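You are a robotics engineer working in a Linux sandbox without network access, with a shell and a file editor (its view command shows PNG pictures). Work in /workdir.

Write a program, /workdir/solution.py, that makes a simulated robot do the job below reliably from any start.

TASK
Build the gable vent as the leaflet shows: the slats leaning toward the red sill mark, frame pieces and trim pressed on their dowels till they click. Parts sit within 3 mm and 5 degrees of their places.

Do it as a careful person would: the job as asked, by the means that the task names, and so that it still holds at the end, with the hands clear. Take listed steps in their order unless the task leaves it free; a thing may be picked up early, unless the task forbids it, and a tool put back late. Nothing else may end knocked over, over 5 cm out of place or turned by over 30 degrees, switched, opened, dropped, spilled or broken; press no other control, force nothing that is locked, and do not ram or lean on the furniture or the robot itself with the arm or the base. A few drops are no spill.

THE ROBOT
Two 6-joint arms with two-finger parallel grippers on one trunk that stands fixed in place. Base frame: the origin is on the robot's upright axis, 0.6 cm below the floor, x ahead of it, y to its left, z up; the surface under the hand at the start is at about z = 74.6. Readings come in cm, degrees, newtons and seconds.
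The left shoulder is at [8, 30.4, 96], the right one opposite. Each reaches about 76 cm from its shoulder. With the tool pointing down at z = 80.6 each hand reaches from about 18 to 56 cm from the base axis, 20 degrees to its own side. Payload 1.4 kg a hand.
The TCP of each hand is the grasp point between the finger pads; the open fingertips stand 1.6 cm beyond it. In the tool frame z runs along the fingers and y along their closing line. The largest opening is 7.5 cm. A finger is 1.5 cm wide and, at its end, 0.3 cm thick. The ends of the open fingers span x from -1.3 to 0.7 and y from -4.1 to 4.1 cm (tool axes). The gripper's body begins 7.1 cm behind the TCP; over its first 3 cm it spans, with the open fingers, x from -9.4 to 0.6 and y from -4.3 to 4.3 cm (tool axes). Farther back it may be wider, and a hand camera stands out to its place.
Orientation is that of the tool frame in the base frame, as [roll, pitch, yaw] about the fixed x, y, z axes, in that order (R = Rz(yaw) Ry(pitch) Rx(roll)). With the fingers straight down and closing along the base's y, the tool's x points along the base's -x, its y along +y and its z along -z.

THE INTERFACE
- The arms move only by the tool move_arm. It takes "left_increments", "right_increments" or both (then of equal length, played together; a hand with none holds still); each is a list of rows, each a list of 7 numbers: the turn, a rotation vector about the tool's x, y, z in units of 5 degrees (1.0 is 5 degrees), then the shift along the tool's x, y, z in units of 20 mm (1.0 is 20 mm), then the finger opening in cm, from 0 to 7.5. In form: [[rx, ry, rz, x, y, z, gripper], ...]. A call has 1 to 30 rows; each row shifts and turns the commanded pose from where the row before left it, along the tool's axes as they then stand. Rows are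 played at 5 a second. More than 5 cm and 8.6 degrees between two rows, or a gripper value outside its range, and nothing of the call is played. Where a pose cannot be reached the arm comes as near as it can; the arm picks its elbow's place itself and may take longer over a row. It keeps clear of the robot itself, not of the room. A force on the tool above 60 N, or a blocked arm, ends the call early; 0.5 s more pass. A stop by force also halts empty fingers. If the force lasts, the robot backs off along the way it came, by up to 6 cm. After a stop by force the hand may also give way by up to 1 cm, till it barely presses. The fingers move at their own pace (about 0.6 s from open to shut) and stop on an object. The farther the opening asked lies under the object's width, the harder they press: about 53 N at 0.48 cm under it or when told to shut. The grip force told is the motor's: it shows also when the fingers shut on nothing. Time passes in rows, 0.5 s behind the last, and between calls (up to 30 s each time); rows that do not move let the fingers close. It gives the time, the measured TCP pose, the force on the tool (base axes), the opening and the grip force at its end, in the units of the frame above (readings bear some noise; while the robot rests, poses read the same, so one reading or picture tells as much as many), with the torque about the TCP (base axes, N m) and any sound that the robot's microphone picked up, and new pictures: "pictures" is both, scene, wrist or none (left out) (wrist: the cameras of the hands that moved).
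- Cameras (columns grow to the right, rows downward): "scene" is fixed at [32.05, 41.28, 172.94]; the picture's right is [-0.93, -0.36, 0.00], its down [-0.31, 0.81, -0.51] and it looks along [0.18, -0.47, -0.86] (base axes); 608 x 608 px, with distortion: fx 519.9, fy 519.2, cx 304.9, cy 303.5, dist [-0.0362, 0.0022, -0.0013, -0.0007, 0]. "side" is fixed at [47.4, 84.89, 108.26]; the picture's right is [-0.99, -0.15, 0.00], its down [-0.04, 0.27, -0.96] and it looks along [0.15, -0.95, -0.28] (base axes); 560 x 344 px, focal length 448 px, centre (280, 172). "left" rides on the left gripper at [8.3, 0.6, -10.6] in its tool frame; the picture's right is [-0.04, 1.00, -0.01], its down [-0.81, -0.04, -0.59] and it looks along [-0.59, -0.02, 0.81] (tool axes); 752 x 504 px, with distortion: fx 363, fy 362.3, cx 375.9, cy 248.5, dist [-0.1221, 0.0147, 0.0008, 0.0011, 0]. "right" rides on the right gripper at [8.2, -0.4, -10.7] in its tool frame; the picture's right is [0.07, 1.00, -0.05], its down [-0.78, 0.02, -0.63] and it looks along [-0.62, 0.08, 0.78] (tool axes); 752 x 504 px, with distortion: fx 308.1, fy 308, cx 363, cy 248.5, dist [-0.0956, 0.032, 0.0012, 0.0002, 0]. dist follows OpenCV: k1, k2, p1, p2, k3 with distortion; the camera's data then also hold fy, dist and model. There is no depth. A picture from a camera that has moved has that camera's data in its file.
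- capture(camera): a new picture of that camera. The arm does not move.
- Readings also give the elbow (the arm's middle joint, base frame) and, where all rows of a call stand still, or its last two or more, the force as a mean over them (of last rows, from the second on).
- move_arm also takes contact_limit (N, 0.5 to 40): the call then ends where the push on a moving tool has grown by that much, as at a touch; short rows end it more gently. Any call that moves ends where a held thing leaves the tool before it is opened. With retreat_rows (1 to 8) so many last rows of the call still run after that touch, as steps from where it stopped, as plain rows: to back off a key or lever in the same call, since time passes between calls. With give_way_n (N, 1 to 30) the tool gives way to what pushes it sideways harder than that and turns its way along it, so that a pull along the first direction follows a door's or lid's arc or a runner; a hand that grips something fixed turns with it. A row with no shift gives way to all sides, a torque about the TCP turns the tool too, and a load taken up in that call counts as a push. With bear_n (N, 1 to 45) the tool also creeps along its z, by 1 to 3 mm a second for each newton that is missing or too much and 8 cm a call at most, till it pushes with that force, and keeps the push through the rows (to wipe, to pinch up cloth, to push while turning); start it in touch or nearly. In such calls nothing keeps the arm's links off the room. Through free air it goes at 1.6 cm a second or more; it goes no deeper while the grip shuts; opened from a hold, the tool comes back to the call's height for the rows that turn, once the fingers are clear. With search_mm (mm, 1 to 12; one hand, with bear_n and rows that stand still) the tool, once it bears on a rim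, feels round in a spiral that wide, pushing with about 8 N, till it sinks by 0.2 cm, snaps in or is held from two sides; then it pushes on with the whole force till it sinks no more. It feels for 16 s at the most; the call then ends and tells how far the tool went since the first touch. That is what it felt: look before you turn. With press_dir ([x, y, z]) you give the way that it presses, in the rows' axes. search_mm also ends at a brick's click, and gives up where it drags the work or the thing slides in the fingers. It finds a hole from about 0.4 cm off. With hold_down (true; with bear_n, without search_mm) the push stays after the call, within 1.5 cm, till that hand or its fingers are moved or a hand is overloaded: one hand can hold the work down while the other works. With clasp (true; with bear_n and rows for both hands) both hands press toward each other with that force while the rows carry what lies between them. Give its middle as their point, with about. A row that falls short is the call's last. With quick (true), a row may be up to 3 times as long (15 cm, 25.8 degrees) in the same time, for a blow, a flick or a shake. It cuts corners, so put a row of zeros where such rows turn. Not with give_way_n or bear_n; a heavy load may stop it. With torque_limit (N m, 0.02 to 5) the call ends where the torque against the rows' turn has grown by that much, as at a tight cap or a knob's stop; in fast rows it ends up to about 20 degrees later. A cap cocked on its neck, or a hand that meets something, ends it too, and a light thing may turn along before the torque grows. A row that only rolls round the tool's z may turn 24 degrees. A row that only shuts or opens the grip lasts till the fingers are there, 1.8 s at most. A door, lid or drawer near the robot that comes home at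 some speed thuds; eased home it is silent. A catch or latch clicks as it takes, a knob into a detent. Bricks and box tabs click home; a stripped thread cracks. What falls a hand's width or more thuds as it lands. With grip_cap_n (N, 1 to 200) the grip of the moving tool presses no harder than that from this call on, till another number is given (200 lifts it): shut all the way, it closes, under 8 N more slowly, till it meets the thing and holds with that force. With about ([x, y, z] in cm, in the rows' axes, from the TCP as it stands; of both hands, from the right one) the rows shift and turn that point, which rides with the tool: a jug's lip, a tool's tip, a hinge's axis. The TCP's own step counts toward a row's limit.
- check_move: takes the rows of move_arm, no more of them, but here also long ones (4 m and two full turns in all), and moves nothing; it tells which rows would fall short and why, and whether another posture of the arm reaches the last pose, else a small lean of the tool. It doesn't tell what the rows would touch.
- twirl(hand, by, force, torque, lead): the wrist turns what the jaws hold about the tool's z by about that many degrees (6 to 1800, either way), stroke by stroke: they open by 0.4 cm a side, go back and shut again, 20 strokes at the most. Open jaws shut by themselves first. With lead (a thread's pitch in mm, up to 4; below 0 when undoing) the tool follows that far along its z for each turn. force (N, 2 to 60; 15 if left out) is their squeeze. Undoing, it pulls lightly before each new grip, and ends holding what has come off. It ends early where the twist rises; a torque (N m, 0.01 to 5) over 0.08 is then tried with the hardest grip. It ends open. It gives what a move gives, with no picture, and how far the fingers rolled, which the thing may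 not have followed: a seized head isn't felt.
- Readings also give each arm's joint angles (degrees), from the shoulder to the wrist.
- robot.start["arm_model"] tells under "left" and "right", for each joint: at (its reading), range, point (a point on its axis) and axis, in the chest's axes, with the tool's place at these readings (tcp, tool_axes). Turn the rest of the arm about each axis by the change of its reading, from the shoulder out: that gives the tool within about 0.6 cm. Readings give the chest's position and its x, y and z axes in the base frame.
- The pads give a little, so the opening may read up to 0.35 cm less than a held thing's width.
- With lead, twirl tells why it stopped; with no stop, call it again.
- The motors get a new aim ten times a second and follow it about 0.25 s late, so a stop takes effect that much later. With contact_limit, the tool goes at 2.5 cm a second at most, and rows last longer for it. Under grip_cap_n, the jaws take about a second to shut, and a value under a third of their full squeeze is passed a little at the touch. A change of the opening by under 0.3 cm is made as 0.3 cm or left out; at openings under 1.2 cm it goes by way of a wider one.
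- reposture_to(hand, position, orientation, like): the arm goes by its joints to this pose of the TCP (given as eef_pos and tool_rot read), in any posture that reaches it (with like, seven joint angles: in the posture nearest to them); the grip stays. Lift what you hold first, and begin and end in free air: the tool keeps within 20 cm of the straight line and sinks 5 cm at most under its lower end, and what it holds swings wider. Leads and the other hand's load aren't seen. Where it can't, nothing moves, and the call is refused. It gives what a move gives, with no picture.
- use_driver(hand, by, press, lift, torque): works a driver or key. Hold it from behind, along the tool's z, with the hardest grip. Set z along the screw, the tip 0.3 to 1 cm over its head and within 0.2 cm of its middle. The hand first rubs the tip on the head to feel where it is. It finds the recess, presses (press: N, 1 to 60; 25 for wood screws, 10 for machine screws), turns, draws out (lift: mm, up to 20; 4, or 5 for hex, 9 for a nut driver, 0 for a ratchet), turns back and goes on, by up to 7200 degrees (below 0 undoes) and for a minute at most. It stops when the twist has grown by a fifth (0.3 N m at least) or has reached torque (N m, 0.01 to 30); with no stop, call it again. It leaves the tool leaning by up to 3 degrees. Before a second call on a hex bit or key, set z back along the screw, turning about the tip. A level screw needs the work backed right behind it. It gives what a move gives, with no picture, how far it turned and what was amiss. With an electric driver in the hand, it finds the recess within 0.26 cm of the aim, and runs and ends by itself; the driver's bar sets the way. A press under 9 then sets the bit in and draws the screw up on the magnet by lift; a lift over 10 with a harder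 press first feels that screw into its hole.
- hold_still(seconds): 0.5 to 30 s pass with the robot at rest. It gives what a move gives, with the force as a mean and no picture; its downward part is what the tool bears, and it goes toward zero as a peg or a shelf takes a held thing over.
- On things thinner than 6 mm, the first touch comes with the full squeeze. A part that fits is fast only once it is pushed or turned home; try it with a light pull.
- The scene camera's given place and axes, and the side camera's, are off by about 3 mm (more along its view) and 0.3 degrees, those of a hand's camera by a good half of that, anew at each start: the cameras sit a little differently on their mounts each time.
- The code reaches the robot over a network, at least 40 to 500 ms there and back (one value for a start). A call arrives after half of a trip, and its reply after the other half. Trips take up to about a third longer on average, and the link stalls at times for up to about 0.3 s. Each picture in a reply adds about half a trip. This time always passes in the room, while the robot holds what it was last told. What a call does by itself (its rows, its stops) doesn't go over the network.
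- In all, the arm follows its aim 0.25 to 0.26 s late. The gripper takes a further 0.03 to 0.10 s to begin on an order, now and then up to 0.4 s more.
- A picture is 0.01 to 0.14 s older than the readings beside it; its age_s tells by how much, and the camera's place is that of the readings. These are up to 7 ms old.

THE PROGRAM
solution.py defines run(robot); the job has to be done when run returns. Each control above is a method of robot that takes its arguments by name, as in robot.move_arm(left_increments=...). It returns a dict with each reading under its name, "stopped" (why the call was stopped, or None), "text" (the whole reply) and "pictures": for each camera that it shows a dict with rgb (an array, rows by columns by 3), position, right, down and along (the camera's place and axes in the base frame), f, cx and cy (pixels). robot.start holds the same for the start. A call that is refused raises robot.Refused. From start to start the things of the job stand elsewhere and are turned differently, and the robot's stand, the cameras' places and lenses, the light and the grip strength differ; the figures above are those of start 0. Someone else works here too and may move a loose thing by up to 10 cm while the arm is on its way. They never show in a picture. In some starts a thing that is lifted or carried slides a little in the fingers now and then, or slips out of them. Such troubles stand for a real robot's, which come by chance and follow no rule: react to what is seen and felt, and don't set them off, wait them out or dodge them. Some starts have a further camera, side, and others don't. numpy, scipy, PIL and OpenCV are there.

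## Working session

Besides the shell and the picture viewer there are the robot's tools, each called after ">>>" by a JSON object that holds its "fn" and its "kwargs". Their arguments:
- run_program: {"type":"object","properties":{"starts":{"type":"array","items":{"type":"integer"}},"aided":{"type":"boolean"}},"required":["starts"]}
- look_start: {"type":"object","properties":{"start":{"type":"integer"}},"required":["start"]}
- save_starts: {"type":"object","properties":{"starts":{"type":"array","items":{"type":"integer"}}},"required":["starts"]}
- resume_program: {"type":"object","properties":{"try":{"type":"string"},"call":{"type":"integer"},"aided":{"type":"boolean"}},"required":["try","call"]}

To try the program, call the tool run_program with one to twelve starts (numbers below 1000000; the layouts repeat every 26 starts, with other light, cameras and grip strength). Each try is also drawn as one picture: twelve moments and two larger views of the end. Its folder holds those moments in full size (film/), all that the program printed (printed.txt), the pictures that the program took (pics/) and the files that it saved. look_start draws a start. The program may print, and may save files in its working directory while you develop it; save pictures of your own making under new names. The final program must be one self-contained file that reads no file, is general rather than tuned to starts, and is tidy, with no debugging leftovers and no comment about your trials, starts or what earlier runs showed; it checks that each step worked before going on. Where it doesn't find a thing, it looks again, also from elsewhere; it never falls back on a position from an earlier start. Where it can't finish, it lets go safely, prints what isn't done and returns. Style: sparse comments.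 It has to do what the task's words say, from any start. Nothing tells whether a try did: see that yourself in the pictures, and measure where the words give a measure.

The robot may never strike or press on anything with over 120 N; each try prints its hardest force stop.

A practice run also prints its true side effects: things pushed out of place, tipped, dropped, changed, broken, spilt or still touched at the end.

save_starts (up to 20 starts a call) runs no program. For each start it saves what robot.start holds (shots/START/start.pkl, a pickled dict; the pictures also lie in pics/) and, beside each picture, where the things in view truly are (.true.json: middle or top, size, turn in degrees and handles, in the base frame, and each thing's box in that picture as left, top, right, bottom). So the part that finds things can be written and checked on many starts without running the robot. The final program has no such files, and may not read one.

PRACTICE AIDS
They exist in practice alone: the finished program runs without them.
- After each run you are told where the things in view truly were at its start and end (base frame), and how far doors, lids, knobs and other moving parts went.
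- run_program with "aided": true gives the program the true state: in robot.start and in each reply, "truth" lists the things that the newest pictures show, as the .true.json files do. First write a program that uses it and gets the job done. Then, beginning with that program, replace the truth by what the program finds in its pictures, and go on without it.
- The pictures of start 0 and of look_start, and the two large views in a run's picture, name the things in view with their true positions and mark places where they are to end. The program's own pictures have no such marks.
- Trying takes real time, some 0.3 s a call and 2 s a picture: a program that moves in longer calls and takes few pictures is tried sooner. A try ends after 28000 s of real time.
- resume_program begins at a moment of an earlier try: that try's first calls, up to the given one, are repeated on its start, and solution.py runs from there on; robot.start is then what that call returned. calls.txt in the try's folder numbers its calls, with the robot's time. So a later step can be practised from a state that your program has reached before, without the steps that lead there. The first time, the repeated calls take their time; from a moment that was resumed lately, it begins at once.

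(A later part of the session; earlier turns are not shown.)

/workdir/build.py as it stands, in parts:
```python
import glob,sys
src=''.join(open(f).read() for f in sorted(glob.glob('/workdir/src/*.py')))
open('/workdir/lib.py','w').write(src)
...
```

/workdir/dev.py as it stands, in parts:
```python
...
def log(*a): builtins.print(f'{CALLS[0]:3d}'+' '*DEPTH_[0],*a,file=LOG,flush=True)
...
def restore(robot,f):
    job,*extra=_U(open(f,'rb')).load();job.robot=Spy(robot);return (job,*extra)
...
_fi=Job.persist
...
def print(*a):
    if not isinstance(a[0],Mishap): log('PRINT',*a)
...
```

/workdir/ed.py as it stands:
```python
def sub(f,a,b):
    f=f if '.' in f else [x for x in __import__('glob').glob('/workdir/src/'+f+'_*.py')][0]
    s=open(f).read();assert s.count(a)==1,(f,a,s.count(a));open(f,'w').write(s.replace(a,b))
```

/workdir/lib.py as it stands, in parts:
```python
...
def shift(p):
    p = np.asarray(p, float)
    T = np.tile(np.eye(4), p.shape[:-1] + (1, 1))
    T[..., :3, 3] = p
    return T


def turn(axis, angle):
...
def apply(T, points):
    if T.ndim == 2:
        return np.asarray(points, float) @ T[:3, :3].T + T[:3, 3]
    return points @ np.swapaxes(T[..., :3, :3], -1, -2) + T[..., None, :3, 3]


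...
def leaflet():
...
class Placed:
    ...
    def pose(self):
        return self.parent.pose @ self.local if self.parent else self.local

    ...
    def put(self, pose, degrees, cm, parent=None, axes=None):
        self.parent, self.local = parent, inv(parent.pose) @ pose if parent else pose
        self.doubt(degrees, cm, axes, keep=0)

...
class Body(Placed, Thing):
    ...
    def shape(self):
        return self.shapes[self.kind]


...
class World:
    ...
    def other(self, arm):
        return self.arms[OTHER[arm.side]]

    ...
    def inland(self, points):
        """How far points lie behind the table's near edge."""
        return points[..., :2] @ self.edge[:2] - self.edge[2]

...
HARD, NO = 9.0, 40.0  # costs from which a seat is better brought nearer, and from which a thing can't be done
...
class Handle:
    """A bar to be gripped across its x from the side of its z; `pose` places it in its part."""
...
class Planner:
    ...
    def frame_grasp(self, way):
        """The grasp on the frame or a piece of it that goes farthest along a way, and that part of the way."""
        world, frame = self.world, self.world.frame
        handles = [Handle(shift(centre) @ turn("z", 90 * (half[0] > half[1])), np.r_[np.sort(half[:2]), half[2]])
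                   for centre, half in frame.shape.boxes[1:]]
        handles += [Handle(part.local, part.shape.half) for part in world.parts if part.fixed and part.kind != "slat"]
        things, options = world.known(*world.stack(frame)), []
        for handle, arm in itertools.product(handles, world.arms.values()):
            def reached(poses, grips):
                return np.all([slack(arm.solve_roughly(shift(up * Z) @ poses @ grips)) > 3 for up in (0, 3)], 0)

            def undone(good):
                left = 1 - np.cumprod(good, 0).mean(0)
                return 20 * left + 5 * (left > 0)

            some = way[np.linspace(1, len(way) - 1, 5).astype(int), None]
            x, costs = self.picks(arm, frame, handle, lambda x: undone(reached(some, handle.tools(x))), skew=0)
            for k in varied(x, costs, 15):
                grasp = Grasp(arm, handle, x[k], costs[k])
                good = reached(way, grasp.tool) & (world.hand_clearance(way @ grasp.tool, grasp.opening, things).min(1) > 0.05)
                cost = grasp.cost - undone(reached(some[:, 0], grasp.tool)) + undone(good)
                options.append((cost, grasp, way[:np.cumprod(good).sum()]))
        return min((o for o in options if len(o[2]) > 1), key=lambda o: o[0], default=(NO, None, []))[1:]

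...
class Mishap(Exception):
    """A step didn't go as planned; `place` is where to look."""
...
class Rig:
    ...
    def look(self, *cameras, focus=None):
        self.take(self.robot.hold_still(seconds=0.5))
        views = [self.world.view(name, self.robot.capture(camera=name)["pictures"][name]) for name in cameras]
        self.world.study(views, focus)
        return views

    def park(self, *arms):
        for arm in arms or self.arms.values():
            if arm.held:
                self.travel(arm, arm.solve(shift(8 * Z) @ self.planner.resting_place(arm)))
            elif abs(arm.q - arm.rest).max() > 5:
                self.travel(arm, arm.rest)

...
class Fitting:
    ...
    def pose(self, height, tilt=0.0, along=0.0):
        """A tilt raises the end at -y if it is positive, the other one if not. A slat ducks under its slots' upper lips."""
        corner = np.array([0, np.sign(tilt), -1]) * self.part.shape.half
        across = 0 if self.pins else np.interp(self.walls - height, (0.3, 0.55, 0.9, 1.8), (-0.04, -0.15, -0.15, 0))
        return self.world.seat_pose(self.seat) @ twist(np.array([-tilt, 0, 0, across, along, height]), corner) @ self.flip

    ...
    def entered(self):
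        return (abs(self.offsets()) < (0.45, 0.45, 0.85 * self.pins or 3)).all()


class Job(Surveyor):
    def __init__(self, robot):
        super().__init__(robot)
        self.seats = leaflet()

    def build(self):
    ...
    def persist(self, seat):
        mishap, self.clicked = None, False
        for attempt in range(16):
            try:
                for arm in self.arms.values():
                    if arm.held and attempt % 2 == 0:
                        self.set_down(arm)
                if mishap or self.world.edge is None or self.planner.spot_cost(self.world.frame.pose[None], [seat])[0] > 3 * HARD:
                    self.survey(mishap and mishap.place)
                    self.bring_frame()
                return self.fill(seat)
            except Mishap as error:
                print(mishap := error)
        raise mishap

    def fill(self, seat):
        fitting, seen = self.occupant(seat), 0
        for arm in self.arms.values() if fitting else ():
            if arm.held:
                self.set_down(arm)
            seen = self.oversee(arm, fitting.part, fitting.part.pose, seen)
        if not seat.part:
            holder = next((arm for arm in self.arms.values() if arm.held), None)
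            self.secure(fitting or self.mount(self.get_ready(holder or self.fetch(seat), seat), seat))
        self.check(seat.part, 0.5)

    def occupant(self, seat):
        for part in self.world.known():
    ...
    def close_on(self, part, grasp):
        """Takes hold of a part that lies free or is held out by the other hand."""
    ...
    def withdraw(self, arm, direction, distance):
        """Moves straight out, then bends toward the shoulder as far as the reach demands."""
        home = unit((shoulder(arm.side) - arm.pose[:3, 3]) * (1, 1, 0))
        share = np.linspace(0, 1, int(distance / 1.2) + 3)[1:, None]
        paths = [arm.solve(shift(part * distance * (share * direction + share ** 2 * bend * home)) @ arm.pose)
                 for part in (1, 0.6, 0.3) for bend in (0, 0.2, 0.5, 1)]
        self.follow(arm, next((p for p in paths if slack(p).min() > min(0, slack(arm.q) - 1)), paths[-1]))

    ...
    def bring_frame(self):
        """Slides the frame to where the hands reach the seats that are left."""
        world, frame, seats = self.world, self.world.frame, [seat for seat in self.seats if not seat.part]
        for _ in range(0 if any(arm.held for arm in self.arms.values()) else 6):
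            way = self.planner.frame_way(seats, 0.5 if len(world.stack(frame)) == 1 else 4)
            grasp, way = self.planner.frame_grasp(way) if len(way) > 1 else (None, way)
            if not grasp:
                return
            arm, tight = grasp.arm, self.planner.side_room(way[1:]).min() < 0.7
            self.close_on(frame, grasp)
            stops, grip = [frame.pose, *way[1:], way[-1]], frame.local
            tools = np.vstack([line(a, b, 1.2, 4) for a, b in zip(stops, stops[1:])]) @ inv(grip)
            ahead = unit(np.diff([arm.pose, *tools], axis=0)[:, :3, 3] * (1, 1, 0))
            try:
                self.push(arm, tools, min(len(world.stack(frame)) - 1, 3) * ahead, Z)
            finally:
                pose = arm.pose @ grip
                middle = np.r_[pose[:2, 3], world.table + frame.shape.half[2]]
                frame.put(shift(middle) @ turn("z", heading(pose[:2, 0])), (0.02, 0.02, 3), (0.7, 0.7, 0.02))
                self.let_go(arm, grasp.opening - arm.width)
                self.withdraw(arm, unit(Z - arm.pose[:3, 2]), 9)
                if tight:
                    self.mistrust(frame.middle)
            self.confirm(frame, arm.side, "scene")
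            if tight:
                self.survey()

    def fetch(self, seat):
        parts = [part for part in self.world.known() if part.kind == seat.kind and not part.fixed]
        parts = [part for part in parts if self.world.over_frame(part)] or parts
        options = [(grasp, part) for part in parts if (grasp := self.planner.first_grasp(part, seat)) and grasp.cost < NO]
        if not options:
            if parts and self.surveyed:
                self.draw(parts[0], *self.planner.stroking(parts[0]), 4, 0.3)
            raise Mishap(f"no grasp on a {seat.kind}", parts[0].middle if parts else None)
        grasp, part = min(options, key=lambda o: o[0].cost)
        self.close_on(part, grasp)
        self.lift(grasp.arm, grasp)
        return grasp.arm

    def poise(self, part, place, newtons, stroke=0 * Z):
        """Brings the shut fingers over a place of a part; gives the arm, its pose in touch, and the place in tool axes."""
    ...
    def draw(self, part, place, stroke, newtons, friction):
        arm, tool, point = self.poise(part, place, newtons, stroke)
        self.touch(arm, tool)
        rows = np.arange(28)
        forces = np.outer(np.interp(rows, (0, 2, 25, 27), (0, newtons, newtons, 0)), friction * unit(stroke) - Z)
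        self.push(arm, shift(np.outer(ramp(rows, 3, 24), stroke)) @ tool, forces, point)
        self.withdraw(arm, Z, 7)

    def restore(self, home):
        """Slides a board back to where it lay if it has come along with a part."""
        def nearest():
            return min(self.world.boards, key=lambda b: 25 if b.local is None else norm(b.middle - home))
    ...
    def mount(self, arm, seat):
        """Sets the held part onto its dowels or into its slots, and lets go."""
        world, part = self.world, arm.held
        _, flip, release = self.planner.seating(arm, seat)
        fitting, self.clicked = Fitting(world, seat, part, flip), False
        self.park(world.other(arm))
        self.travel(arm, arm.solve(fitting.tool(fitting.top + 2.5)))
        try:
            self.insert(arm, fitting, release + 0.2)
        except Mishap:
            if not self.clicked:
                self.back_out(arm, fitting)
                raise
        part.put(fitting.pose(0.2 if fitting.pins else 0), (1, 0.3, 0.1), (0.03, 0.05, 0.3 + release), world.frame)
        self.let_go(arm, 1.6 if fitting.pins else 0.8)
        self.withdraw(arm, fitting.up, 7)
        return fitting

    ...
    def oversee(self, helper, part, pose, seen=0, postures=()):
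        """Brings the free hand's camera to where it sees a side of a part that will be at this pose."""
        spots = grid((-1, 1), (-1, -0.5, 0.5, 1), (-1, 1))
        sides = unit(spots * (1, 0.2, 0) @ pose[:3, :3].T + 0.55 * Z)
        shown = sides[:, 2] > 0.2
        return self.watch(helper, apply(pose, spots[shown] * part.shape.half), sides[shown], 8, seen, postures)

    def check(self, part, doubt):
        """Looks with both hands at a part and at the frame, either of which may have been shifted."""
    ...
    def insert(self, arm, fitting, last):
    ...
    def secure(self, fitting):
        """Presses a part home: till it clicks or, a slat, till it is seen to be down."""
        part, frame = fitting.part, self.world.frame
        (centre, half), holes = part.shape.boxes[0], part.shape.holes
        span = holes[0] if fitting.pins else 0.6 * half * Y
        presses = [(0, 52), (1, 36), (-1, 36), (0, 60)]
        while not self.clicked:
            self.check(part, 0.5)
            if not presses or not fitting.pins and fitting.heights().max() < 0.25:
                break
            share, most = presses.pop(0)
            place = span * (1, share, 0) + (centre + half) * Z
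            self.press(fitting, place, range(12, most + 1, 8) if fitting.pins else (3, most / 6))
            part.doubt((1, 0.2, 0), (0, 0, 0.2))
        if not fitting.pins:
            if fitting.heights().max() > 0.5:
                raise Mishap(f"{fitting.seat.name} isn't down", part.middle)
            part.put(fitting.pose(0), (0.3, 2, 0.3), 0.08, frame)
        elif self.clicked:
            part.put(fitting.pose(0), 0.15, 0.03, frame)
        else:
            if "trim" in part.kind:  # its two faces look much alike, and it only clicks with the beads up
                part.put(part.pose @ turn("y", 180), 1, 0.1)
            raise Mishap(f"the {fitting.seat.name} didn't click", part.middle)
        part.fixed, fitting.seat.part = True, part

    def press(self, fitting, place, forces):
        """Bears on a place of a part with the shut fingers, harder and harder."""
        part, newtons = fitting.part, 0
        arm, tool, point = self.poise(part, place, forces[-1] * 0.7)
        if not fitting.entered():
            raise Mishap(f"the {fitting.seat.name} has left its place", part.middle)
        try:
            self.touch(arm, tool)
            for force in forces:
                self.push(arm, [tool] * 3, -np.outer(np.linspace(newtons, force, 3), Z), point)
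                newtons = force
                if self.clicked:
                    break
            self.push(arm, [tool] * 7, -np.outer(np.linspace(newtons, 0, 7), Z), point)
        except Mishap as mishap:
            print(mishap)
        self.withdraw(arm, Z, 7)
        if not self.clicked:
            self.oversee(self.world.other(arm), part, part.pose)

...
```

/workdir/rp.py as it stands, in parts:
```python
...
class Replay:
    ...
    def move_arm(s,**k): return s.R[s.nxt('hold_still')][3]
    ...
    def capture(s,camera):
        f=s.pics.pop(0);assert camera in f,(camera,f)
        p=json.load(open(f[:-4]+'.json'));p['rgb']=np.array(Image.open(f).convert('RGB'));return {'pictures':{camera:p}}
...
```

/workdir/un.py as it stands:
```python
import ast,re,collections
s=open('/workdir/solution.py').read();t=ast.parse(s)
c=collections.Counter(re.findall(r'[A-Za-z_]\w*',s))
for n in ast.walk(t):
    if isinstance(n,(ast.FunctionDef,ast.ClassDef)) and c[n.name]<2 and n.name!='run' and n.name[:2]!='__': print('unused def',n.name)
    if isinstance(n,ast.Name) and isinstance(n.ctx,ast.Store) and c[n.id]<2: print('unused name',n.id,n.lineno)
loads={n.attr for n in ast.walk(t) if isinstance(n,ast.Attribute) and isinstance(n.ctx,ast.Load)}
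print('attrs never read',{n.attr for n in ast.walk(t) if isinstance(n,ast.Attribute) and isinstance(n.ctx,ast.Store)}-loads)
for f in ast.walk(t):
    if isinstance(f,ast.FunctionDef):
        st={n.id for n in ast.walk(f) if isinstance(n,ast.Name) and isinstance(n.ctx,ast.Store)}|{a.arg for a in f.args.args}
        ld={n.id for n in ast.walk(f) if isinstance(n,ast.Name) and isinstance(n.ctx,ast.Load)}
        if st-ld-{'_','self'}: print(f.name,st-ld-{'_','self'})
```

```bash
cd /workdir && cat > /tmp/e.py <<'E'
import sys; sys.path.insert(0,'/workdir')
from ed import sub
sub('g','''        """The grasp on the frame or a piece of it that goes farthest along a way, and that part of the way."""
        world, frame = self.world, self.world.frame
        handles = [Handle(shift(centre) @ turn("z", 90 * (half[0] > half[1])), np.r_[np.sort(half[:2]), half[2]])
                   for centre, half in frame.shape.boxes[1:]]
        handles += [Handle(part.local, part.shape.half) for part in world.parts if part.fixed and part.kind != "slat"]
''','''        """The frame or a piece of it, the grasp on that which goes farthest along a way, and that part of the way."""
        world, frame = self.world, self.world.frame
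        handles = [(frame, Handle(shift(centre) @ turn("z", 90 * (half[0] > half[1])), np.r_[np.sort(half[:2]), half[2]]))
                   for centre, half in frame.shape.boxes[1:]]
        handles += [(part, Handle(part.local, part.shape.half)) for part in world.parts if part.fixed and part.kind != "slat"]
''')
sub('g','for handle, arm in itertools.product(handles, world.arms.values()):','for (piece, handle), arm in itertools.product(handles, world.arms.values()):')
sub('g','''options.append((cost, grasp, way[:np.cumprod(good).sum()]))
        return min((o for o in options if len(o[2]) > 1), key=lambda o: o[0], default=(NO, None, []))[1:]''','''options.append((cost, piece, grasp, way[:np.cumprod(good).sum()]))
        return min((o for o in options if len(o[3]) > 1), key=lambda o: o[0], default=(NO, None, None, []))[1:]''')
sub('j','        self.seats = leaflet()\n','        self.seats, self.tugged = leaflet(), set()\n')
sub('j','''                    self.bring_frame()
''','''                    self.bring_frame()
                    self.reseat()
''')
sub('j','grasp, way = self.planner.frame_grasp(way) if len(way) > 1 else (None, way)','piece, grasp, way = self.planner.frame_grasp(way) if len(way) > 1 else (None, None, way)')
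sub('j','''            self.close_on(frame, grasp)
''','''            self.close_on(frame, grasp)
            self.tugged |= {piece} - {frame}
''')
sub('j','''    def fetch(self, seat):
''','''    def reseat(self):
        """A pull may undo a click: presses the pieces by which the frame has been slid, once the table backs them."""
        for part in list(self.tugged):
            place = part.shape.holes[0] * X + part.shape.boxes[0].sum(0) * Z
            if self.world.inland(apply(part.pose, place)) > 2:
                self.tugged.remove(part)
                poised = self.poise(part, place, 30)
                earlier, self.clicked = self.clicked, False
                try:
                    self.bear(*poised, range(12, 45, 8))
                finally:
                    self.clicked = earlier
                self.check(part, 0.5)

    def fetch(self, seat):
''')
sub('j','''        """Bears on a place of a part with the shut fingers, harder and harder."""
        part, newtons = fitting.part, 0
        arm, tool, point = self.poise(part, place, forces[-1] * 0.7)
        if not fitting.entered():
            raise Mishap(f"the {fitting.seat.name} has left its place", part.middle)
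        try:
''','''        part = fitting.part
        arm, tool, point = self.poise(part, place, forces[-1] * 0.7)
        if not fitting.entered():
            raise Mishap(f"the {fitting.seat.name} has left its place", part.middle)
        self.bear(arm, tool, point, forces)
        if not self.clicked:
            self.oversee(self.world.other(arm), part, part.pose)

    def bear(self, arm, tool, point, forces):
        """Bears down with the shut fingers, harder and harder till something clicks."""
        newtons = 0
        try:
''')
sub('j','''        self.withdraw(arm, Z, 7)
        if not self.clicked:
            self.oversee(self.world.other(arm), part, part.pose)

    def give_up''','''        self.withdraw(arm, Z, 7)

    def give_up''')
E
python3 - < /tmp/e.py && diff -r src /tmp/src_ctx14_b | head -100; cat smoke.py; cat build.py; ls runs/046_start396/ck_* runs/045_start344/ck_*; grep -n "CHECKPOINT\|close_on frame\|frame_grasp" runs/046_start396/log.txt runs/045_start344/log.txt | cut -c1-150; ls *.py
```

```text
diff -r src/g_plan.py /tmp/src_ctx14_b/g_plan.py
429c429
<         """The frame or a piece of it, the grasp on that which goes farthest along a way, and that part of the way."""
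---
>         """The grasp on the frame or a piece of it that goes farthest along a way, and that part of the way."""
431c431
<         handles = [(frame, Handle(shift(centre) @ turn("z", 90 * (half[0] > half[1])), np.r_[np.sort(half[:2]), half[2]]))
---
>         handles = [Handle(shift(centre) @ turn("z", 90 * (half[0] > half[1])), np.r_[np.sort(half[:2]), half[2]])
433c433
<         handles += [(part, Handle(part.local, part.shape.half)) for part in world.parts if part.fixed and part.kind != "slat"]
---
>         handles += [Handle(part.local, part.shape.half) for part in world.parts if part.fixed and part.kind != "slat"]
435c435
<         for (piece, handle), arm in itertools.product(handles, world.arms.values()):
---
>         for handle, arm in itertools.product(handles, world.arms.values()):
449,450c449,450
<                 options.append((cost, piece, grasp, way[:np.cumprod(good).sum()]))
<         return min((o for o in options if len(o[3]) > 1), key=lambda o: o[0], default=(NO, None, None, []))[1:]
---
>                 options.append((cost, grasp, way[:np.cumprod(good).sum()]))
>         return min((o for o in options if len(o[2]) > 1), key=lambda o: o[0], default=(NO, None, []))[1:]
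diff -r src/j_job.py /tmp/src_ctx14_b/j_job.py
46c46
<         self.seats, self.tugged = leaflet(), set()
---
>         self.seats = leaflet()
69d68
<                     self.reseat()
166c165
<             piece, grasp, way = self.planner.frame_grasp(way) if len(way) > 1 else (None, None, way)
---
>             grasp, way = self.planner.frame_grasp(way) if len(way) > 1 else (None, way)
171d169
<             self.tugged |= {piece} - {frame}
189,202d186
<     def reseat(self):
<         """A pull may undo a click: presses the pieces by which the frame has been slid, once the table backs them."""
<         for part in list(self.tugged):
<             place = part.shape.holes[0] * X + part.shape.boxes[0].sum(0) * Z
<             if self.world.inland(apply(part.pose, place)) > 2:
<                 self.tugged.remove(part)
<                 poised = self.poise(part, place, 30)
<                 earlier, self.clicked = self.clicked, False
<                 try:
<                     self.bear(*poised, range(12, 45, 8))
<                 finally:
<                     self.clicked = earlier
<                 self.check(part, 0.5)
< 
433c417,418
<         part = fitting.part
---
>         """Bears on a place of a part with the shut fingers, harder and harder."""
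>         part, newtons = fitting.part, 0
437,443d421
<         self.bear(arm, tool, point, forces)
<         if not self.clicked:
<             self.oversee(self.world.other(arm), part, part.pose)
< 
<     def bear(self, arm, tool, point, forces):
<         """Bears down with the shut fingers, harder and harder till something clicks."""
<         newtons = 0
454a433,434
>         if not self.clicked:
>             self.oversee(self.world.other(arm), part, part.pose)
import runpy,pickle,os
os.makedirs('/tmp/x_start0',exist_ok=True);os.chdir('/tmp/x_start0')
class R:
    start=pickle.load(open('/workdir/shots/0/start.pkl','rb'));n=0
    class Refused(Exception): pass
    def __getattr__(s,n):
        def f(**k):
            R.n+=1
            if R.n>12: raise R.Refused('enough')
            return {**R.start,'stopped':None}
        return f
runpy.run_path('/workdir/solution.py')['run'](R())
os.system('tail -n 8 log.txt')
import glob,sys
src=''.join(open(f).read() for f in sorted(glob.glob('/workdir/src/*.py')))
open('/workdir/lib.py','w').write(src)
if len(sys.argv)>1:
    open('/workdir/solution.py','w').write(src.rstrip()+'\n' if sys.argv[1]=='final' else src+''.join(open(f).read() for f in sys.argv[1:]))
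runs/045_start344/ck_161.pkl
runs/045_start344/ck_257.pkl
runs/045_start344/ck_319.pkl
runs/045_start344/ck_40.pkl
runs/045_start344/ck_418.pkl
runs/045_start344/ck_462.pkl
runs/045_start344/ck_503.pkl
runs/045_start344/ck_545.pkl
runs/045_start344/ck_703.pkl
runs/045_start344/ck_768.pkl
runs/045_start344/ck_805.pkl
runs/045_start344/ck_940.pkl
runs/045_start344/ck_994.pkl
runs/046_start396/ck_133.pkl
runs/046_start396/ck_209.pkl
runs/046_start396/ck_289.pkl
runs/046_start396/ck_396.pkl
runs/046_start396/ck_40.pkl
runs/046_start396/ck_434.pkl
runs/046_start396/ck_478.pkl
runs/046_start396/ck_522.pkl
runs/046_start396/ck_567.pkl
runs/046_start396/ck_675.pkl
runs/046_start396/ck_808.pkl
runs/046_start396/ck_855.pkl
runs/046_start396/ck_904.pkl
runs/046_start396/log.txt:93: 40 CHECKPOINT surveyed
runs/046_start396/log.txt:95: 40  frame_grasp  -> G(r c5.2 [-0.1  0.1 -0.   0.6  1.3  0.   0. ])  16.5s
runs/046_start396/log.txt:96: 40  close_on frame@[53  1 75] G(r c5.2 [-0.1  0.1 -0.   0.6  1.3  0.   0. ])
runs/046_start396/log.txt:158:133 CHECKPOINT right jamb
runs/046_start396/log.txt:203:209 CHECKPOINT head rail
runs/046_start396/log.txt:275:289 CHECKPOINT sill rail
runs/046_start396/log.txt:297:318  frame_grasp  -> G(l c2.1 [-0.9  1.  -1.   3.   1.3  0.   0. ])  26.5s
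runs/046_start396/log.txt:298:318  close_on frame@[45 -1 75] G(l c2.1 [-0.9  1.  -1.   3.   1.3  0.   0. ])
runs/046_start396/log.txt:345:396 CHECKPOINT slat 5
runs/046_start396/log.txt:380:434 CHECKPOINT slat 4
runs/046_start396/log.txt:415:478 CHECKPOINT slat 3
runs/046_start396/log.txt:450:522 CHECKPOINT slat 2
runs/046_start396/log.txt:485:567 CHECKPOINT slat 1
runs/046_start396/log.txt:507:598  frame_grasp  -> G(r c2.3 [-0.2  1.9 -9.5  3.1  1.3  0.   0. ])  37.8s
runs/046_start396/log.txt:508:598  close_on frame@[33  0 75] G(r c2.3 [-0.2  1.9 -9.5  3.1  1.3  0.   0. ])
runs/046_start396/log.txt:559:675 CHECKPOINT left trim
runs/046_start396/log.txt:581:705  frame_grasp  -> G(l c3.0 [-0.5  1.  -4.3  1.4  1.3  0.   0. ])  38.0s
runs/046_start396/log.txt:582:705  close_on frame@[33 -2 75] G(l c3.0 [-0.5  1.  -4.3  1.4  1.3  0.   0. ])
runs/046_start396/log.txt:639:808 CHECKPOINT right trim
runs/046_start396/log.txt:674:855 CHECKPOINT head trim
runs/046_start396/log.txt:710:904 CHECKPOINT sill trim
runs/045_start344/log.txt:93: 40 CHECKPOINT surveyed
runs/045_start344/log.txt:95: 40  frame_grasp  -> G(r c5.2 [-0.9  0.4  0.   0.6  1.3  0.   0. ])  16.5s
runs/045_start344/log.txt:96: 40  close_on frame@[53  1 75] G(r c5.2 [-0.9  0.4  0.   0.6  1.3  0.   0. ])
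runs/045_start344/log.txt:174:161 CHECKPOINT right jamb
runs/045_start344/log.txt:239:257 CHECKPOINT head rail
runs/045_start344/log.txt:279:319 CHECKPOINT sill rail
runs/045_start344/log.txt:301:348  frame_grasp  -> G(l c2.0 [-0.5  0.8  0.4  3.   1.3  0.   0. ])  27.5s
runs/045_start344/log.txt:302:348  close_on frame@[45  0 75] G(l c2.0 [-0.5  0.8  0.4  3.   1.3  0.   0. ])
runs/045_start344/log.txt:350:418 CHECKPOINT slat 5
runs/045_start344/log.txt:385:462 CHECKPOINT slat 4
runs/045_start344/log.txt:420:503 CHECKPOINT slat 3
runs/045_start344/log.txt:459:545 CHECKPOINT slat 2
runs/045_start344/log.txt:481:575  frame_grasp  -> G(r c2.3 [-1.  -3.3  3.8  3.2  1.3  0.   0. ])  37.8s
runs/045_start344/log.txt:482:575  close_on frame@[33 -2 75] G(r c2.3 [-1.  -3.3  3.8  3.2  1.3  0.   0. ])
runs/045_start344/log.txt:505:607  frame_grasp  -> G(l c2.3 [-0.5  0.5  1.6  2.2  1.3  0.   0. ])  40.6s
runs/045_start344/log.txt:506:607  close_on frame@[35 -1 75] G(l c2.3 [-0.5  0.5  1.6  2.2  1.3  0.   0. ])
runs/045_start344/log.txt:567:703 CHECKPOINT slat 1
runs/045_start344/log.txt:611:768 CHECKPOINT left trim
runs/045_start344/log.txt:641:805 CHECKPOINT right trim
runs/045_start344/log.txt:663:836  frame_grasp  -> G(r c2.5 [ 0.7 -0.6 -2.2  1.4  1.3  0.   0. ])  48.5s
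runs/045_start344/log.txt:664:836  close_on frame@[33 -2 75] G(r c2.5 [ 0.7 -0.6 -2.2  1.4  1.3  0.   0. ])
runs/045_start344/log.txt:671:849  frame_grasp  -> G(r c2.0 [ 0.9 -0.2 -5.7  2.1  1.3  0.   0. ])  42.6s
runs/045_start344/log.txt:672:849  close_on frame@[39 -4 75] G(r c2.0 [ 0.9 -0.2 -5.7  2.1  1.3  0.   0. ])
runs/045_start344/log.txt:694:879  frame_grasp  -> G(r c2.1 [ 0.1 -0.4 -2.2  2.2  1.3  0.   0. ])  41.0s
runs/045_start344/log.txt:695:879  close_on frame@[38  1 75] G(r c2.1 [ 0.1 -0.4 -2.2  2.2  1.3  0.   0. ])
runs/045_start344/log.txt:738:940 CHECKPOINT head trim
runs/045_start344/log.txt:773:994 CHECKPOINT sill trim
ba.py
bd.py
bh.py
bm.py
build.py
bv.py
cam.py
ck.py
cm.py
col.py
dev.py
dr.py
dv.py
ed.py
em.py
em2.py
em3.py
ff.py
fm.py
fr.py
fw.py
gw.py
hook.py
hv.py
inj.py
kin.py
lay.py
lf.py
lib.py
mont.py
mv.py
pk.py
reg.py
rp.py
sd.py
sg.py
sm.py
sm2.py
sm3.py
sm4.py
smoke.py
solution.py
sv.py
svc.py
t1.py
t2.py
t3.py
t4.py
t_a.py
t_b.py
t_b0.py
t_b1.py
t_data.py
t_f.py
t_force.py
t_fric.py
t_r.py
t_r2.py
t_s.py
tr.py
tt.py
un.py
wr.py
xr.py
```

```bash
cd /workdir && cat t_r.py t_b0.py | head -30; cat > t_s2.py <<'E'
@guarded
def run(robot):
    job,*_=restore(robot,'/workdir/runs/046_start396/ck_289.pkl');CALLS[0]=289
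    fresh=Job(robot)
    for a,b in ((job,fresh),(job.world,fresh.world),(job.planner,fresh.planner),*((job.arms[s],fresh.arms[s]) for s in job.arms)):
        for k,v in vars(b).items():
            if k not in vars(a): setattr(a,k,v);log('patched',k)
    seat=next(s for s in job.seats if not s.part)
    job.fill=lambda seat:log('would fill',seat.name,len(job.tugged))
    _fi(job,seat);job.park();job.look('scene');log('DONE')
E
python3 build.py dev.py t_s2.py && python3 smoke.py
```

```text
@guarded
def run(robot):
    job,=restore(robot,open('/workdir/resume.txt').read().strip());job.planner=Planner(job.world)
    if not job.seats[0].part: job.bring_frame()
    for seat in job.seats:
        if not seat.part: job.persist(seat)
    job.park();log('END')
def _p(self,seat):
    if self.world.edge is None: self.survey()
Job.persist=_p
              ~~~~~~~~~~~~~~~~~~~~~^^^^^^^^^^^^^
  File "/workdir/solution.py", line 2637, in f
    r=getattr(s.r,n)(**k);CALLS[0]+=1
  File "/workdir/smoke.py", line 9, in f
    if R.n>12: raise R.Refused('enough')
               ^^^^^^^^^^^^^^^^^^^^^^^^^
R.Refused: enough
```

```bash
cd /workdir && tail -12 solution.py && grep -c "def reseat" solution.py
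```

```text
    finally: del self.follow
Rig.go_through=gt
@guarded
def run(robot):
    job,*_=restore(robot,'/workdir/runs/046_start396/ck_289.pkl');CALLS[0]=289
    fresh=Job(robot)
    for a,b in ((job,fresh),(job.world,fresh.world),(job.planner,fresh.planner),*((job.arms[s],fresh.arms[s]) for s in job.arms)):
        for k,v in vars(b).items():
            if k not in vars(a): setattr(a,k,v);log('patched',k)
    seat=next(s for s in job.seats if not s.part)
    job.fill=lambda seat:log('would fill',seat.name,len(job.tugged))
    _fi(job,seat);job.park();job.look('scene');log('DONE')
1
```

>>> {"fn": "resume_program", "kwargs": {"try": "046_start396", "call": 289, "aided": true}}

```text
start 396: the program ran to its end; ended at 579 s after 0 calls; force stops 0; side effects: none; picture: runs/058_start396/film.png
truly, at the start (base frame, cm): screened back frame middle [53.4, 0.6, 75.9], turned 95.0 degrees; cedar slat middle [35.4, -26.4, 78.3], turned 97.0 degrees; cedar slat middle [39.1, -26.0, 78.3], turned 97.0 degrees; cedar slat middle [42.9, -25.5, 78.3], turned 97.0 degrees; cedar slat middle [46.6, -25.0, 78.3], turned 97.0 degrees; cedar slat middle [50.4, -24.6, 78.3], turned 97.0 degrees; left jamb middle [42.7, 18.1, 78.7], turned -93.0 degrees; right jamb middle [43.2, 23.5, 78.7], turned -85.0 degrees; frame rail middle [54.6, -25.4, 78.7], turned -81.0 degrees; frame rail middle [58.2, -23.2, 78.7], turned 104.0 degrees; long trim middle [42.5, 40.4, 76.5], turned 94.0 degrees; long trim middle [42.3, 32.0, 76.5], turned -87.0 degrees; short trim middle [51.8, -41.5, 76.5], turned -20.0 degrees; short trim middle [66.8, -34.9, 76.4], turned -7.0 degrees; jamb board middle [43.7, 29.7, 77.2], turned -86.0 degrees; slat board middle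 [49.6, -29.5, 77.2], turned -83.0 degrees
truly, at the end (base frame, cm): screened back frame middle [45.2, -0.8, 75.9], turned 95.0 degrees; cedar slat middle [35.4, -26.4, 78.3], turned 97.0 degrees; cedar slat middle [39.1, -26.0, 78.3], turned 97.0 degrees; cedar slat middle [42.9, -25.5, 78.3], turned 97.0 degrees; cedar slat middle [46.6, -25.0, 78.3], turned 97.0 degrees; cedar slat middle [50.4, -24.6, 78.3], turned 97.0 degrees; left jamb middle [45.9, -9.3, 79.0], turned 95.0 degrees; right jamb middle [44.5, 7.8, 79.0], turned 95.0 degrees; frame rail middle [32.8, -1.8, 79.0], turned -85.0 degrees; frame rail middle [58.2, -23.2, 78.7], turned 104.0 degrees; long trim middle [42.5, 40.4, 76.5], turned 94.0 degrees; long trim middle [42.3, 32.0, 76.5], turned -87.0 degrees; short trim middle [51.8, -41.5, 76.5], turned -20.0 degrees; short trim middle [66.8, -34.9, 76.4], turned -7.0 degrees; slat board middle [49.6, -29.5, 77.2], turned -83.0 degrees; jamb board middle [43.7, 29.7, 77.2], turned -86.0 degrees
```

```bash
cd /workdir && cat runs/058_start396/log.txt
```

```text
289 CRASH t)
         ~^^^^^^^
  File "solution.py", line 2733, in run
    fresh=Job(robot)
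  File "solution.py", line 2155, in __init__
    super().__init__(robot)
    ~~~~~~~~~~~~~~~~^^^^^^^
  File "solution.py", line 1872, in __init__
    self.robot, self.world = robot, World(robot.start)
                                    ~~~~~^^^^^^^^^^^^^
  File "solution.py", line 898, in __init__
    self.arms = {side: Arm(self.belief, side, start) for side in SIDE}
                       ~~~^^^^^^^^^^^^^^^^^^^^^^^^^^
  File "solution.py", line 780, in __init__
    self.lens, self.camera = View(start["pictures"][side]), Placed(belief)
                                  ~~~~~~~~~~~~~~~~~^^^^^^
KeyError: 'left'
```

```bash
cd /workdir && sed -i "s|fresh=Job(robot)|import types;fresh=Job(types.SimpleNamespace(start=pickle.load(open('/workdir/shots/0/start.pkl','rb'))))|" t_s2.py && python3 build.py dev.py t_s2.py && python3 smoke.py | tail -3
```

```text
               ^^^^^^^^^^^^^^^^^^^^^^^^^
R.Refused: enough
```

>>> {"fn": "resume_program", "kwargs": {"try": "046_start396", "call": 289, "aided": true}}

```text
start 396: the program ran to its end; ended at 707 s after 62 calls; force stops 0; side effects: none; picture: runs/059_start396/film.png
truly, at the start (base frame, cm): screened back frame middle [53.4, 0.6, 75.9], turned 95.0 degrees; cedar slat middle [35.4, -26.4, 78.3], turned 97.0 degrees; cedar slat middle [39.1, -26.0, 78.3], turned 97.0 degrees; cedar slat middle [42.9, -25.5, 78.3], turned 97.0 degrees; cedar slat middle [46.6, -25.0, 78.3], turned 97.0 degrees; cedar slat middle [50.4, -24.6, 78.3], turned 97.0 degrees; left jamb middle [42.7, 18.1, 78.7], turned -93.0 degrees; right jamb middle [43.2, 23.5, 78.7], turned -85.0 degrees; frame rail middle [54.6, -25.4, 78.7], turned -81.0 degrees; frame rail middle [58.2, -23.2, 78.7], turned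 104.0 degrees; long trim middle [42.5, 40.4, 76.5], turned 94.0 degrees; long trim middle [42.3, 32.0, 76.5], turned -87.0 degrees; short trim middle [51.8, -41.5, 76.5], turned -20.0 degrees; short trim middle [66.8, -34.9, 76.4], turned -7.0 degrees; jamb board middle [43.7, 29.7, 77.2], turned -86.0 degrees; slat board middle [49.6, -29.5, 77.2], turned -83.0 degrees
truly, at the end (base frame, cm): screened back frame middle [33.6, 0.4, 75.9], turned 74.0 degrees; cedar slat middle [35.4, -26.4, 78.3], turned 97.0 degrees; cedar slat middle [39.1, -26.0, 78.3], turned 97.0 degrees; cedar slat middle [42.9, -25.5, 78.3], turned 97.0 degrees; cedar slat middle [46.6, -25.0, 78.3], turned 97.0 degrees; cedar slat middle [50.4, -24.6, 78.3], turned 97.0 degrees; left jamb middle [31.3, -7.8, 79.0], turned 74.0 degrees; right jamb middle [36.0, 8.7, 79.0], turned 74.0 degrees; frame rail middle [21.7, 3.8, 79.0], turned -106.0 degrees; frame rail middle [58.2, -23.2, 78.7], turned 104.0 degrees; long trim middle [42.5, 40.4, 76.5], turned 94.0 degrees; long trim middle [42.3, 32.0, 76.5], turned -87.0 degrees; short trim middle [51.8, -41.5, 76.5], turned -20.0 degrees; short trim middle [66.8, -34.9, 76.4], turned -7.0 degrees; jamb board middle [43.7, 29.7, 77.2], turned -86.0 degrees
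```

```bash
cd /workdir && cut -c1-170 runs/059_start396/log.txt
```

```text
289 patched tugged
289 patched homes
289 survey 
292  see s bo63/111 fr52/76 
295  see l fr67/158 ri82/132 le88/118 bo78/162 lo90/104 
298  see l lo84/177 lo86/159 bo73/107 fr67/105 ri83/103 
301  see l bo66/168 lo90/163 lo94/136 
304  see l lo85/176 lo88/175 bo59/166 
308  see r bo79/131 fr72/94 
311  see r bo68/128 fr82/76 
314  see r bo79/121 fr70/40 
317  see r  
318  take_stock 
318   see s bo65/111 fr52/76 
318   see l fr67/158 ri82/132 le88/118 bo78/162 lo91/104 
318   see l lo84/177 lo87/159 bo73/107 fr67/104 ri83/103 
318   see l bo65/168 lo90/163 lo94/136 
318   see l lo85/176 lo88/175 bo58/166 
318   see r bo79/131 fr72/94 
318   see r bo68/129 fr82/76 
318   see r bo79/121 fr70/40 
318   see r  
318 bring_frame 
318  frame_grasp  -> right jamb@[45  8 78] G(l c2.1 [-0.1  1.  -0.4  3.   1.3  0.   0. ])  18.5s
318  close_on frame@[45 -1 75] G(l c2.1 [-0.1  1.  -0.4  3.   1.3  0.   0. ])
322   see l le87/256 ri82/146 bo74/166 FR78/148 
322   see s bo63/111 FR59/79 [-0.03 -0.35  0.03  0.08  0.16  0.12]
323   settle 0.09/0.13 in 0
326   settle 0.09/0.15 in 2
333  see l bo61/161 le85/261 ri84/142 FR72/152 
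333  see s bo64/111 FR53/85 [ 0.   -0.    0.57  0.05 -0.25  0.01]
333 FRAME 34,1,74
333 reseat 
336  see l le86/255 fr70/151 RI83/150 [ 0.   -0.03 -0.    0.   -0.   -0.  ]
336  bear L   
338   settle 0.07/0.12 in 1
348  see l le86/253 fr62/133 RI85/166 
348  see r RI0/0 [ 0.   -0.02 -0.01  0.   -0.    0.  ]
348 would fill sill rail 0
351 see s bo65/111 fr46/80 
351 DONE
```

```bash
cd /workdir && cat > solution.py <<'E'
def run(robot):
    for cam in ("scene", "right"):
        for t in robot.capture(camera=cam).get("truth", []):
            if "slat" not in t["name"]:
                print(cam, t["name"], t["centre"], t["yaw"], t["tilt"], t["foot_top_z"])
E
```

```text
(no output)
```

>>> {"fn": "resume_program", "kwargs": {"try": "057_start656", "call": 822, "aided": true}}

```text
start 656: the program ran to its end; ended at 1488 s after 2 calls; force stops 0; side effects: none; picture: runs/060_start656/film.png
truly, at the start (base frame, cm): screened back frame middle [53.4, 0.6, 75.9], turned 95.0 degrees; cedar slat middle [35.4, -26.5, 78.3], turned 97.0 degrees; cedar slat middle [39.1, -26.0, 78.3], turned 97.0 degrees; cedar slat middle [42.9, -25.5, 78.3], turned 97.0 degrees; cedar slat middle [46.6, -25.1, 78.3], turned 97.0 degrees; cedar slat middle [50.4, -24.6, 78.3], turned 97.0 degrees; left jamb middle [42.7, 18.1, 78.7], turned -93.0 degrees; right jamb middle [43.2, 23.5, 78.7], turned -85.0 degrees; frame rail middle [54.6, -25.4, 78.7], turned -81.0 degrees; frame rail middle [58.2, -23.2, 78.7], turned 104.0 degrees; long trim middle [42.5, 40.4, 76.5], turned 94.0 degrees; long trim middle [42.3, 32.0, 76.5], turned -87.0 degrees; short trim middle [51.8, -41.5, 76.5], turned -20.0 degrees; short trim middle [66.8, -34.9, 76.4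], turned -7.0 degrees; jamb board middle [43.8, 29.7, 77.2], turned -86.0 degrees; slat board middle [49.6, -29.5, 77.2], turned -83.0 degrees
truly, at the end (base frame, cm): screened back frame middle [33.7, -2.5, 75.9], turned 111.0 degrees; cedar slat middle [25.7, -5.6, 78.4], turned 111.0 degrees; cedar slat middle [33.8, -2.5, 78.4], turned 111.0 degrees; cedar slat middle [37.7, -0.8, 78.4], turned 111.0 degrees; cedar slat middle [41.7, 0.6, 78.4], turned 111.0 degrees; cedar slat middle [29.7, -4.0, 78.4], turned 111.0 degrees; left jamb middle [36.8, -10.5, 79.0], turned 111.0 degrees; right jamb middle [30.6, 5.5, 79.0], turned 111.0 degrees; frame rail middle [22.1, -7.0, 79.0], turned -69.0 degrees; frame rail middle [45.3, 2.0, 79.0], turned -69.0 degrees; long trim middle [42.5, 40.4, 76.5], turned 94.0 degrees; long trim middle [36.9, -10.7, 81.7], turned 111.0 degrees; short trim middle [51.8, -41.5, 76.5], turned -20.0 degrees; short trim middle [66.8, -34.9, 76.4], turned -7.0 degrees; slat board middle [49.6, -29.5, 77.2], turned -83.0 degrees; jamb board middle [43.8, 29.7, 77.2], turned -86.0 degrees
scene screened back frame [33.7, -2.5, 75.9] 111.0 0 [74.8, 77.0]
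scene left jamb [36.8, -10.5, 79.0] 111.0 0 [76.0, 82.0]
scene right jamb [30.6, 5.5, 79.0] 111.0 0 [76.0, 82.0]
scene frame rail [22.1, -7.0, 79.0] -69.0 0 [76.0, 82.0]
scene frame rail [45.3, 2.0, 79.0] -69.0 0 [76.0, 82.0]
scene long trim [42.5, 40.4, 76.5] 94.0 0 [75.7, 77.2]
scene long trim [36.9, -10.7, 81.7] 111.0 0 [80.9, 82.5]
scene short trim [51.8, -41.5, 76.5] -20.0 0 [75.7, 77.2]
scene short trim [66.8, -34.9, 76.4] -7.0 7 [74.8, 78.0]
scene jamb board [43.8, 29.7, 77.2] -86.0 0 [74.8, 79.7]
right screened back frame [33.7, -2.5, 75.9] 111.0 0 [74.8, 77.0]
right left jamb [36.8, -10.5, 79.0] 111.0 0 [76.0, 82.0]
right right jamb [30.6, 5.5, 79.0] 111.0 0 [76.0, 82.0]
right frame rail [22.1, -7.0, 79.0] -69.0 0 [76.0, 82.0]
right frame rail [45.3, 2.0, 79.0] -69.0 0 [76.0, 82.0]
right long trim [42.5, 40.4, 76.5] 94.0 0 [75.7, 77.2]
right long trim [36.9, -10.7, 81.7] 111.0 0 [80.9, 82.5]
right short trim [51.8, -41.5, 76.5] -20.0 0 [75.7, 77.2]
right short trim [66.8, -34.9, 76.4] -7.0 7 [74.8, 78.0]
right jamb board [43.8, 29.7, 77.2] -86.0 0 [74.8, 79.7]
```

>>> {"fn": "resume_program", "kwargs": {"try": "057_start656", "call": 831, "aided": true}}

```text
start 656: the program ran to its end; ended at 1500 s after 2 calls; force stops 0; side effects: none; picture: runs/061_start656/film.png
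truly, at the start (base frame, cm): screened back frame middle [53.4, 0.6, 75.9], turned 95.0 degrees; cedar slat middle [35.4, -26.5, 78.3], turned 97.0 degrees; cedar slat middle [39.1, -26.0, 78.3], turned 97.0 degrees; cedar slat middle [42.9, -25.5, 78.3], turned 97.0 degrees; cedar slat middle [46.6, -25.1, 78.3], turned 97.0 degrees; cedar slat middle [50.4, -24.6, 78.3], turned 97.0 degrees; left jamb middle [42.7, 18.1, 78.7], turned -93.0 degrees; right jamb middle [43.2, 23.5, 78.7], turned -85.0 degrees; frame rail middle [54.6, -25.4, 78.7], turned -81.0 degrees; frame rail middle [58.2, -23.2, 78.7], turned 104.0 degrees; long trim middle [42.5, 40.4, 76.5], turned 94.0 degrees; long trim middle [42.3, 32.0, 76.5], turned -87.0 degrees; short trim middle [51.8, -41.5, 76.5], turned -20.0 degrees; short trim middle [66.8, -34.9, 76.4], turned -7.0 degrees; jamb board middle [43.8, 29.7, 77.2], turned -86.0 degrees; slat board middle [49.6, -29.5, 77.2], turned -83.0 degrees
truly, at the end (base frame, cm): screened back frame middle [38.9, -1.3, 75.9], turned 92.0 degrees; cedar slat middle [30.3, -1.5, 78.4], turned 92.0 degrees; cedar slat middle [38.9, -1.3, 78.4], turned 92.0 degrees; cedar slat middle [43.2, -1.0, 78.4], turned 92.0 degrees; cedar slat middle [47.4, -0.9, 78.4], turned 92.0 degrees; cedar slat middle [34.6, -1.4, 78.4], turned 92.0 degrees; left jamb middle [39.2, -9.8, 79.0], turned 92.0 degrees; right jamb middle [38.6, 7.3, 79.0], turned 92.0 degrees; frame rail middle [26.5, -1.7, 79.0], turned -88.0 degrees; frame rail middle [51.3, -0.8, 79.0], turned -88.0 degrees; long trim middle [42.5, 40.4, 76.5], turned 94.0 degrees; long trim middle [39.3, -10.1, 81.9], turned 92.0 degrees; short trim middle [51.8, -41.5, 76.5], turned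 -20.0 degrees; short trim middle [66.8, -34.9, 76.4], turned -7.0 degrees; slat board middle [49.6, -29.5, 77.2], turned -83.0 degrees; jamb board middle [43.8, 29.7, 77.2], turned -86.0 degrees
scene screened back frame [38.9, -1.3, 75.9] 92.0 0 [74.8, 77.0]
scene left jamb [39.2, -9.8, 79.0] 92.0 0 [76.0, 82.0]
scene right jamb [38.6, 7.3, 79.0] 92.0 0 [76.0, 82.0]
scene frame rail [26.5, -1.7, 79.0] -88.0 0 [76.0, 82.0]
scene frame rail [51.3, -0.8, 79.0] -88.0 0 [76.0, 82.0]
scene long trim [42.5, 40.4, 76.5] 94.0 0 [75.7, 77.2]
scene long trim [39.3, -10.1, 81.9] 92.0 0 [81.0, 82.7]
scene short trim [51.8, -41.5, 76.5] -20.0 0 [75.7, 77.2]
scene short trim [66.8, -34.9, 76.4] -7.0 7 [74.8, 78.0]
scene jamb board [43.8, 29.7, 77.2] -86.0 0 [74.8, 79.7]
right screened back frame [38.9, -1.3, 75.9] 92.0 0 [74.8, 77.0]
right left jamb [39.2, -9.8, 79.0] 92.0 0 [76.0, 82.0]
right right jamb [38.6, 7.3, 79.0] 92.0 0 [76.0, 82.0]
right frame rail [26.5, -1.7, 79.0] -88.0 0 [76.0, 82.0]
right frame rail [51.3, -0.8, 79.0] -88.0 0 [76.0, 82.0]
right long trim [42.5, 40.4, 76.5] 94.0 0 [75.7, 77.2]
right long trim [39.3, -10.1, 81.9] 92.0 0 [81.0, 82.7]
right short trim [51.8, -41.5, 76.5] -20.0 0 [75.7, 77.2]
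right short trim [66.8, -34.9, 76.4] -7.0 7 [74.8, 78.0]
right jamb board [43.8, 29.7, 77.2] -86.0 0 [74.8, 79.7]
```

```bash
cd /workdir && python3 build.py final && python3 un.py; md5sum solution.py; grep -c "def reseat" solution.py
```

```text
attrs never read set()
bd2e1d8cd3a6687ad8f09402e7a3f1c4  solution.py
1
```

```bash
cd /workdir && cat > /tmp/e.py <<'E'
import sys; sys.path.insert(0,'/workdir')
from ed import sub
sub('j','self.seats, self.tugged = leaflet(), set()','self.seats, self.tugged = leaflet(), {}')
sub('j','''            self.tugged |= {piece} - {frame}
''','''            if piece is not frame:
                self.tugged[piece] = 44
''')
sub('j','''        """A pull may undo a click: presses the pieces by which the frame has been slid, once the table backs them."""
        for part in list(self.tugged):
            place = part.shape.holes[0] * X + part.shape.boxes[0].sum(0) * Z
            if self.world.inland(apply(part.pose, place)) > 2:
                self.tugged.remove(part)
                poised = self.poise(part, place, 30)
                earlier, self.clicked = self.clicked, False
                try:
                    self.bear(*poised, range(12, 45, 8))
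                finally:
''','''        """A pull may undo a click: presses the pieces that have been held since theirs, once the table backs them."""
        for part in () if any(arm.held for arm in self.arms.values()) else list(self.tugged):
            place = part.shape.holes[0] * X + part.shape.boxes[0].sum(0) * Z
            if self.world.inland(apply(part.pose, place)) > 0.5:
                most, earlier = self.tugged.pop(part), self.clicked
                try:
                    self.bear(*self.poise(part, place, most * 0.7), range(12, most + 1, 8), till_click=False)
                finally:
''')
sub('j','''        self.check(seat.part, 0.5)
''','''        self.check(seat.part, 0.5)
        self.reseat()
''')
sub('j','''                raise
        part.put(fitting.pose(0.2''','''                raise
        if self.clicked and fitting.pins:
            self.tugged[part] = 20
        part.put(fitting.pose(0.2''')
sub('j','''    def bear(self, arm, tool, point, forces):
        """Bears down with the shut fingers, harder and harder till something clicks."""''','''    def bear(self, arm, tool, point, forces, till_click=True):
        """Bears down with the shut fingers, harder and harder."""''')
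sub('j','''                if self.clicked:
                    break
''','''                if till_click and self.clicked:
                    break
''')
E
python3 - < /tmp/e.py && python3 build.py && cat > solution.py <<'E'
def run(robot):
    def show():
        print([(t["name"], t["centre"]) for t in robot.capture(camera="scene")["truth"] if "long" in t["name"]])
    show()
    robot.move_arm(right_increments=[[0, 0, 0, 0, 0, 0, 0]] * 2)
    robot.move_arm(right_increments=[[0, 0, 0, 0, 0, 0.5, 0]] * 6)
    for _ in range(7):
        r = robot.move_arm(right_increments=[[0, 0, 0, 0, 0, 0.2, 0]] * 2)
        print(r["right_eef_pos"], r["right_contact_force"], r.get("heard"))
    robot.move_arm(right_increments=[[0, 0, 0, 0, 0, -0.7, 0]] * 8)
    show()
E
```

```text
(no output)
```

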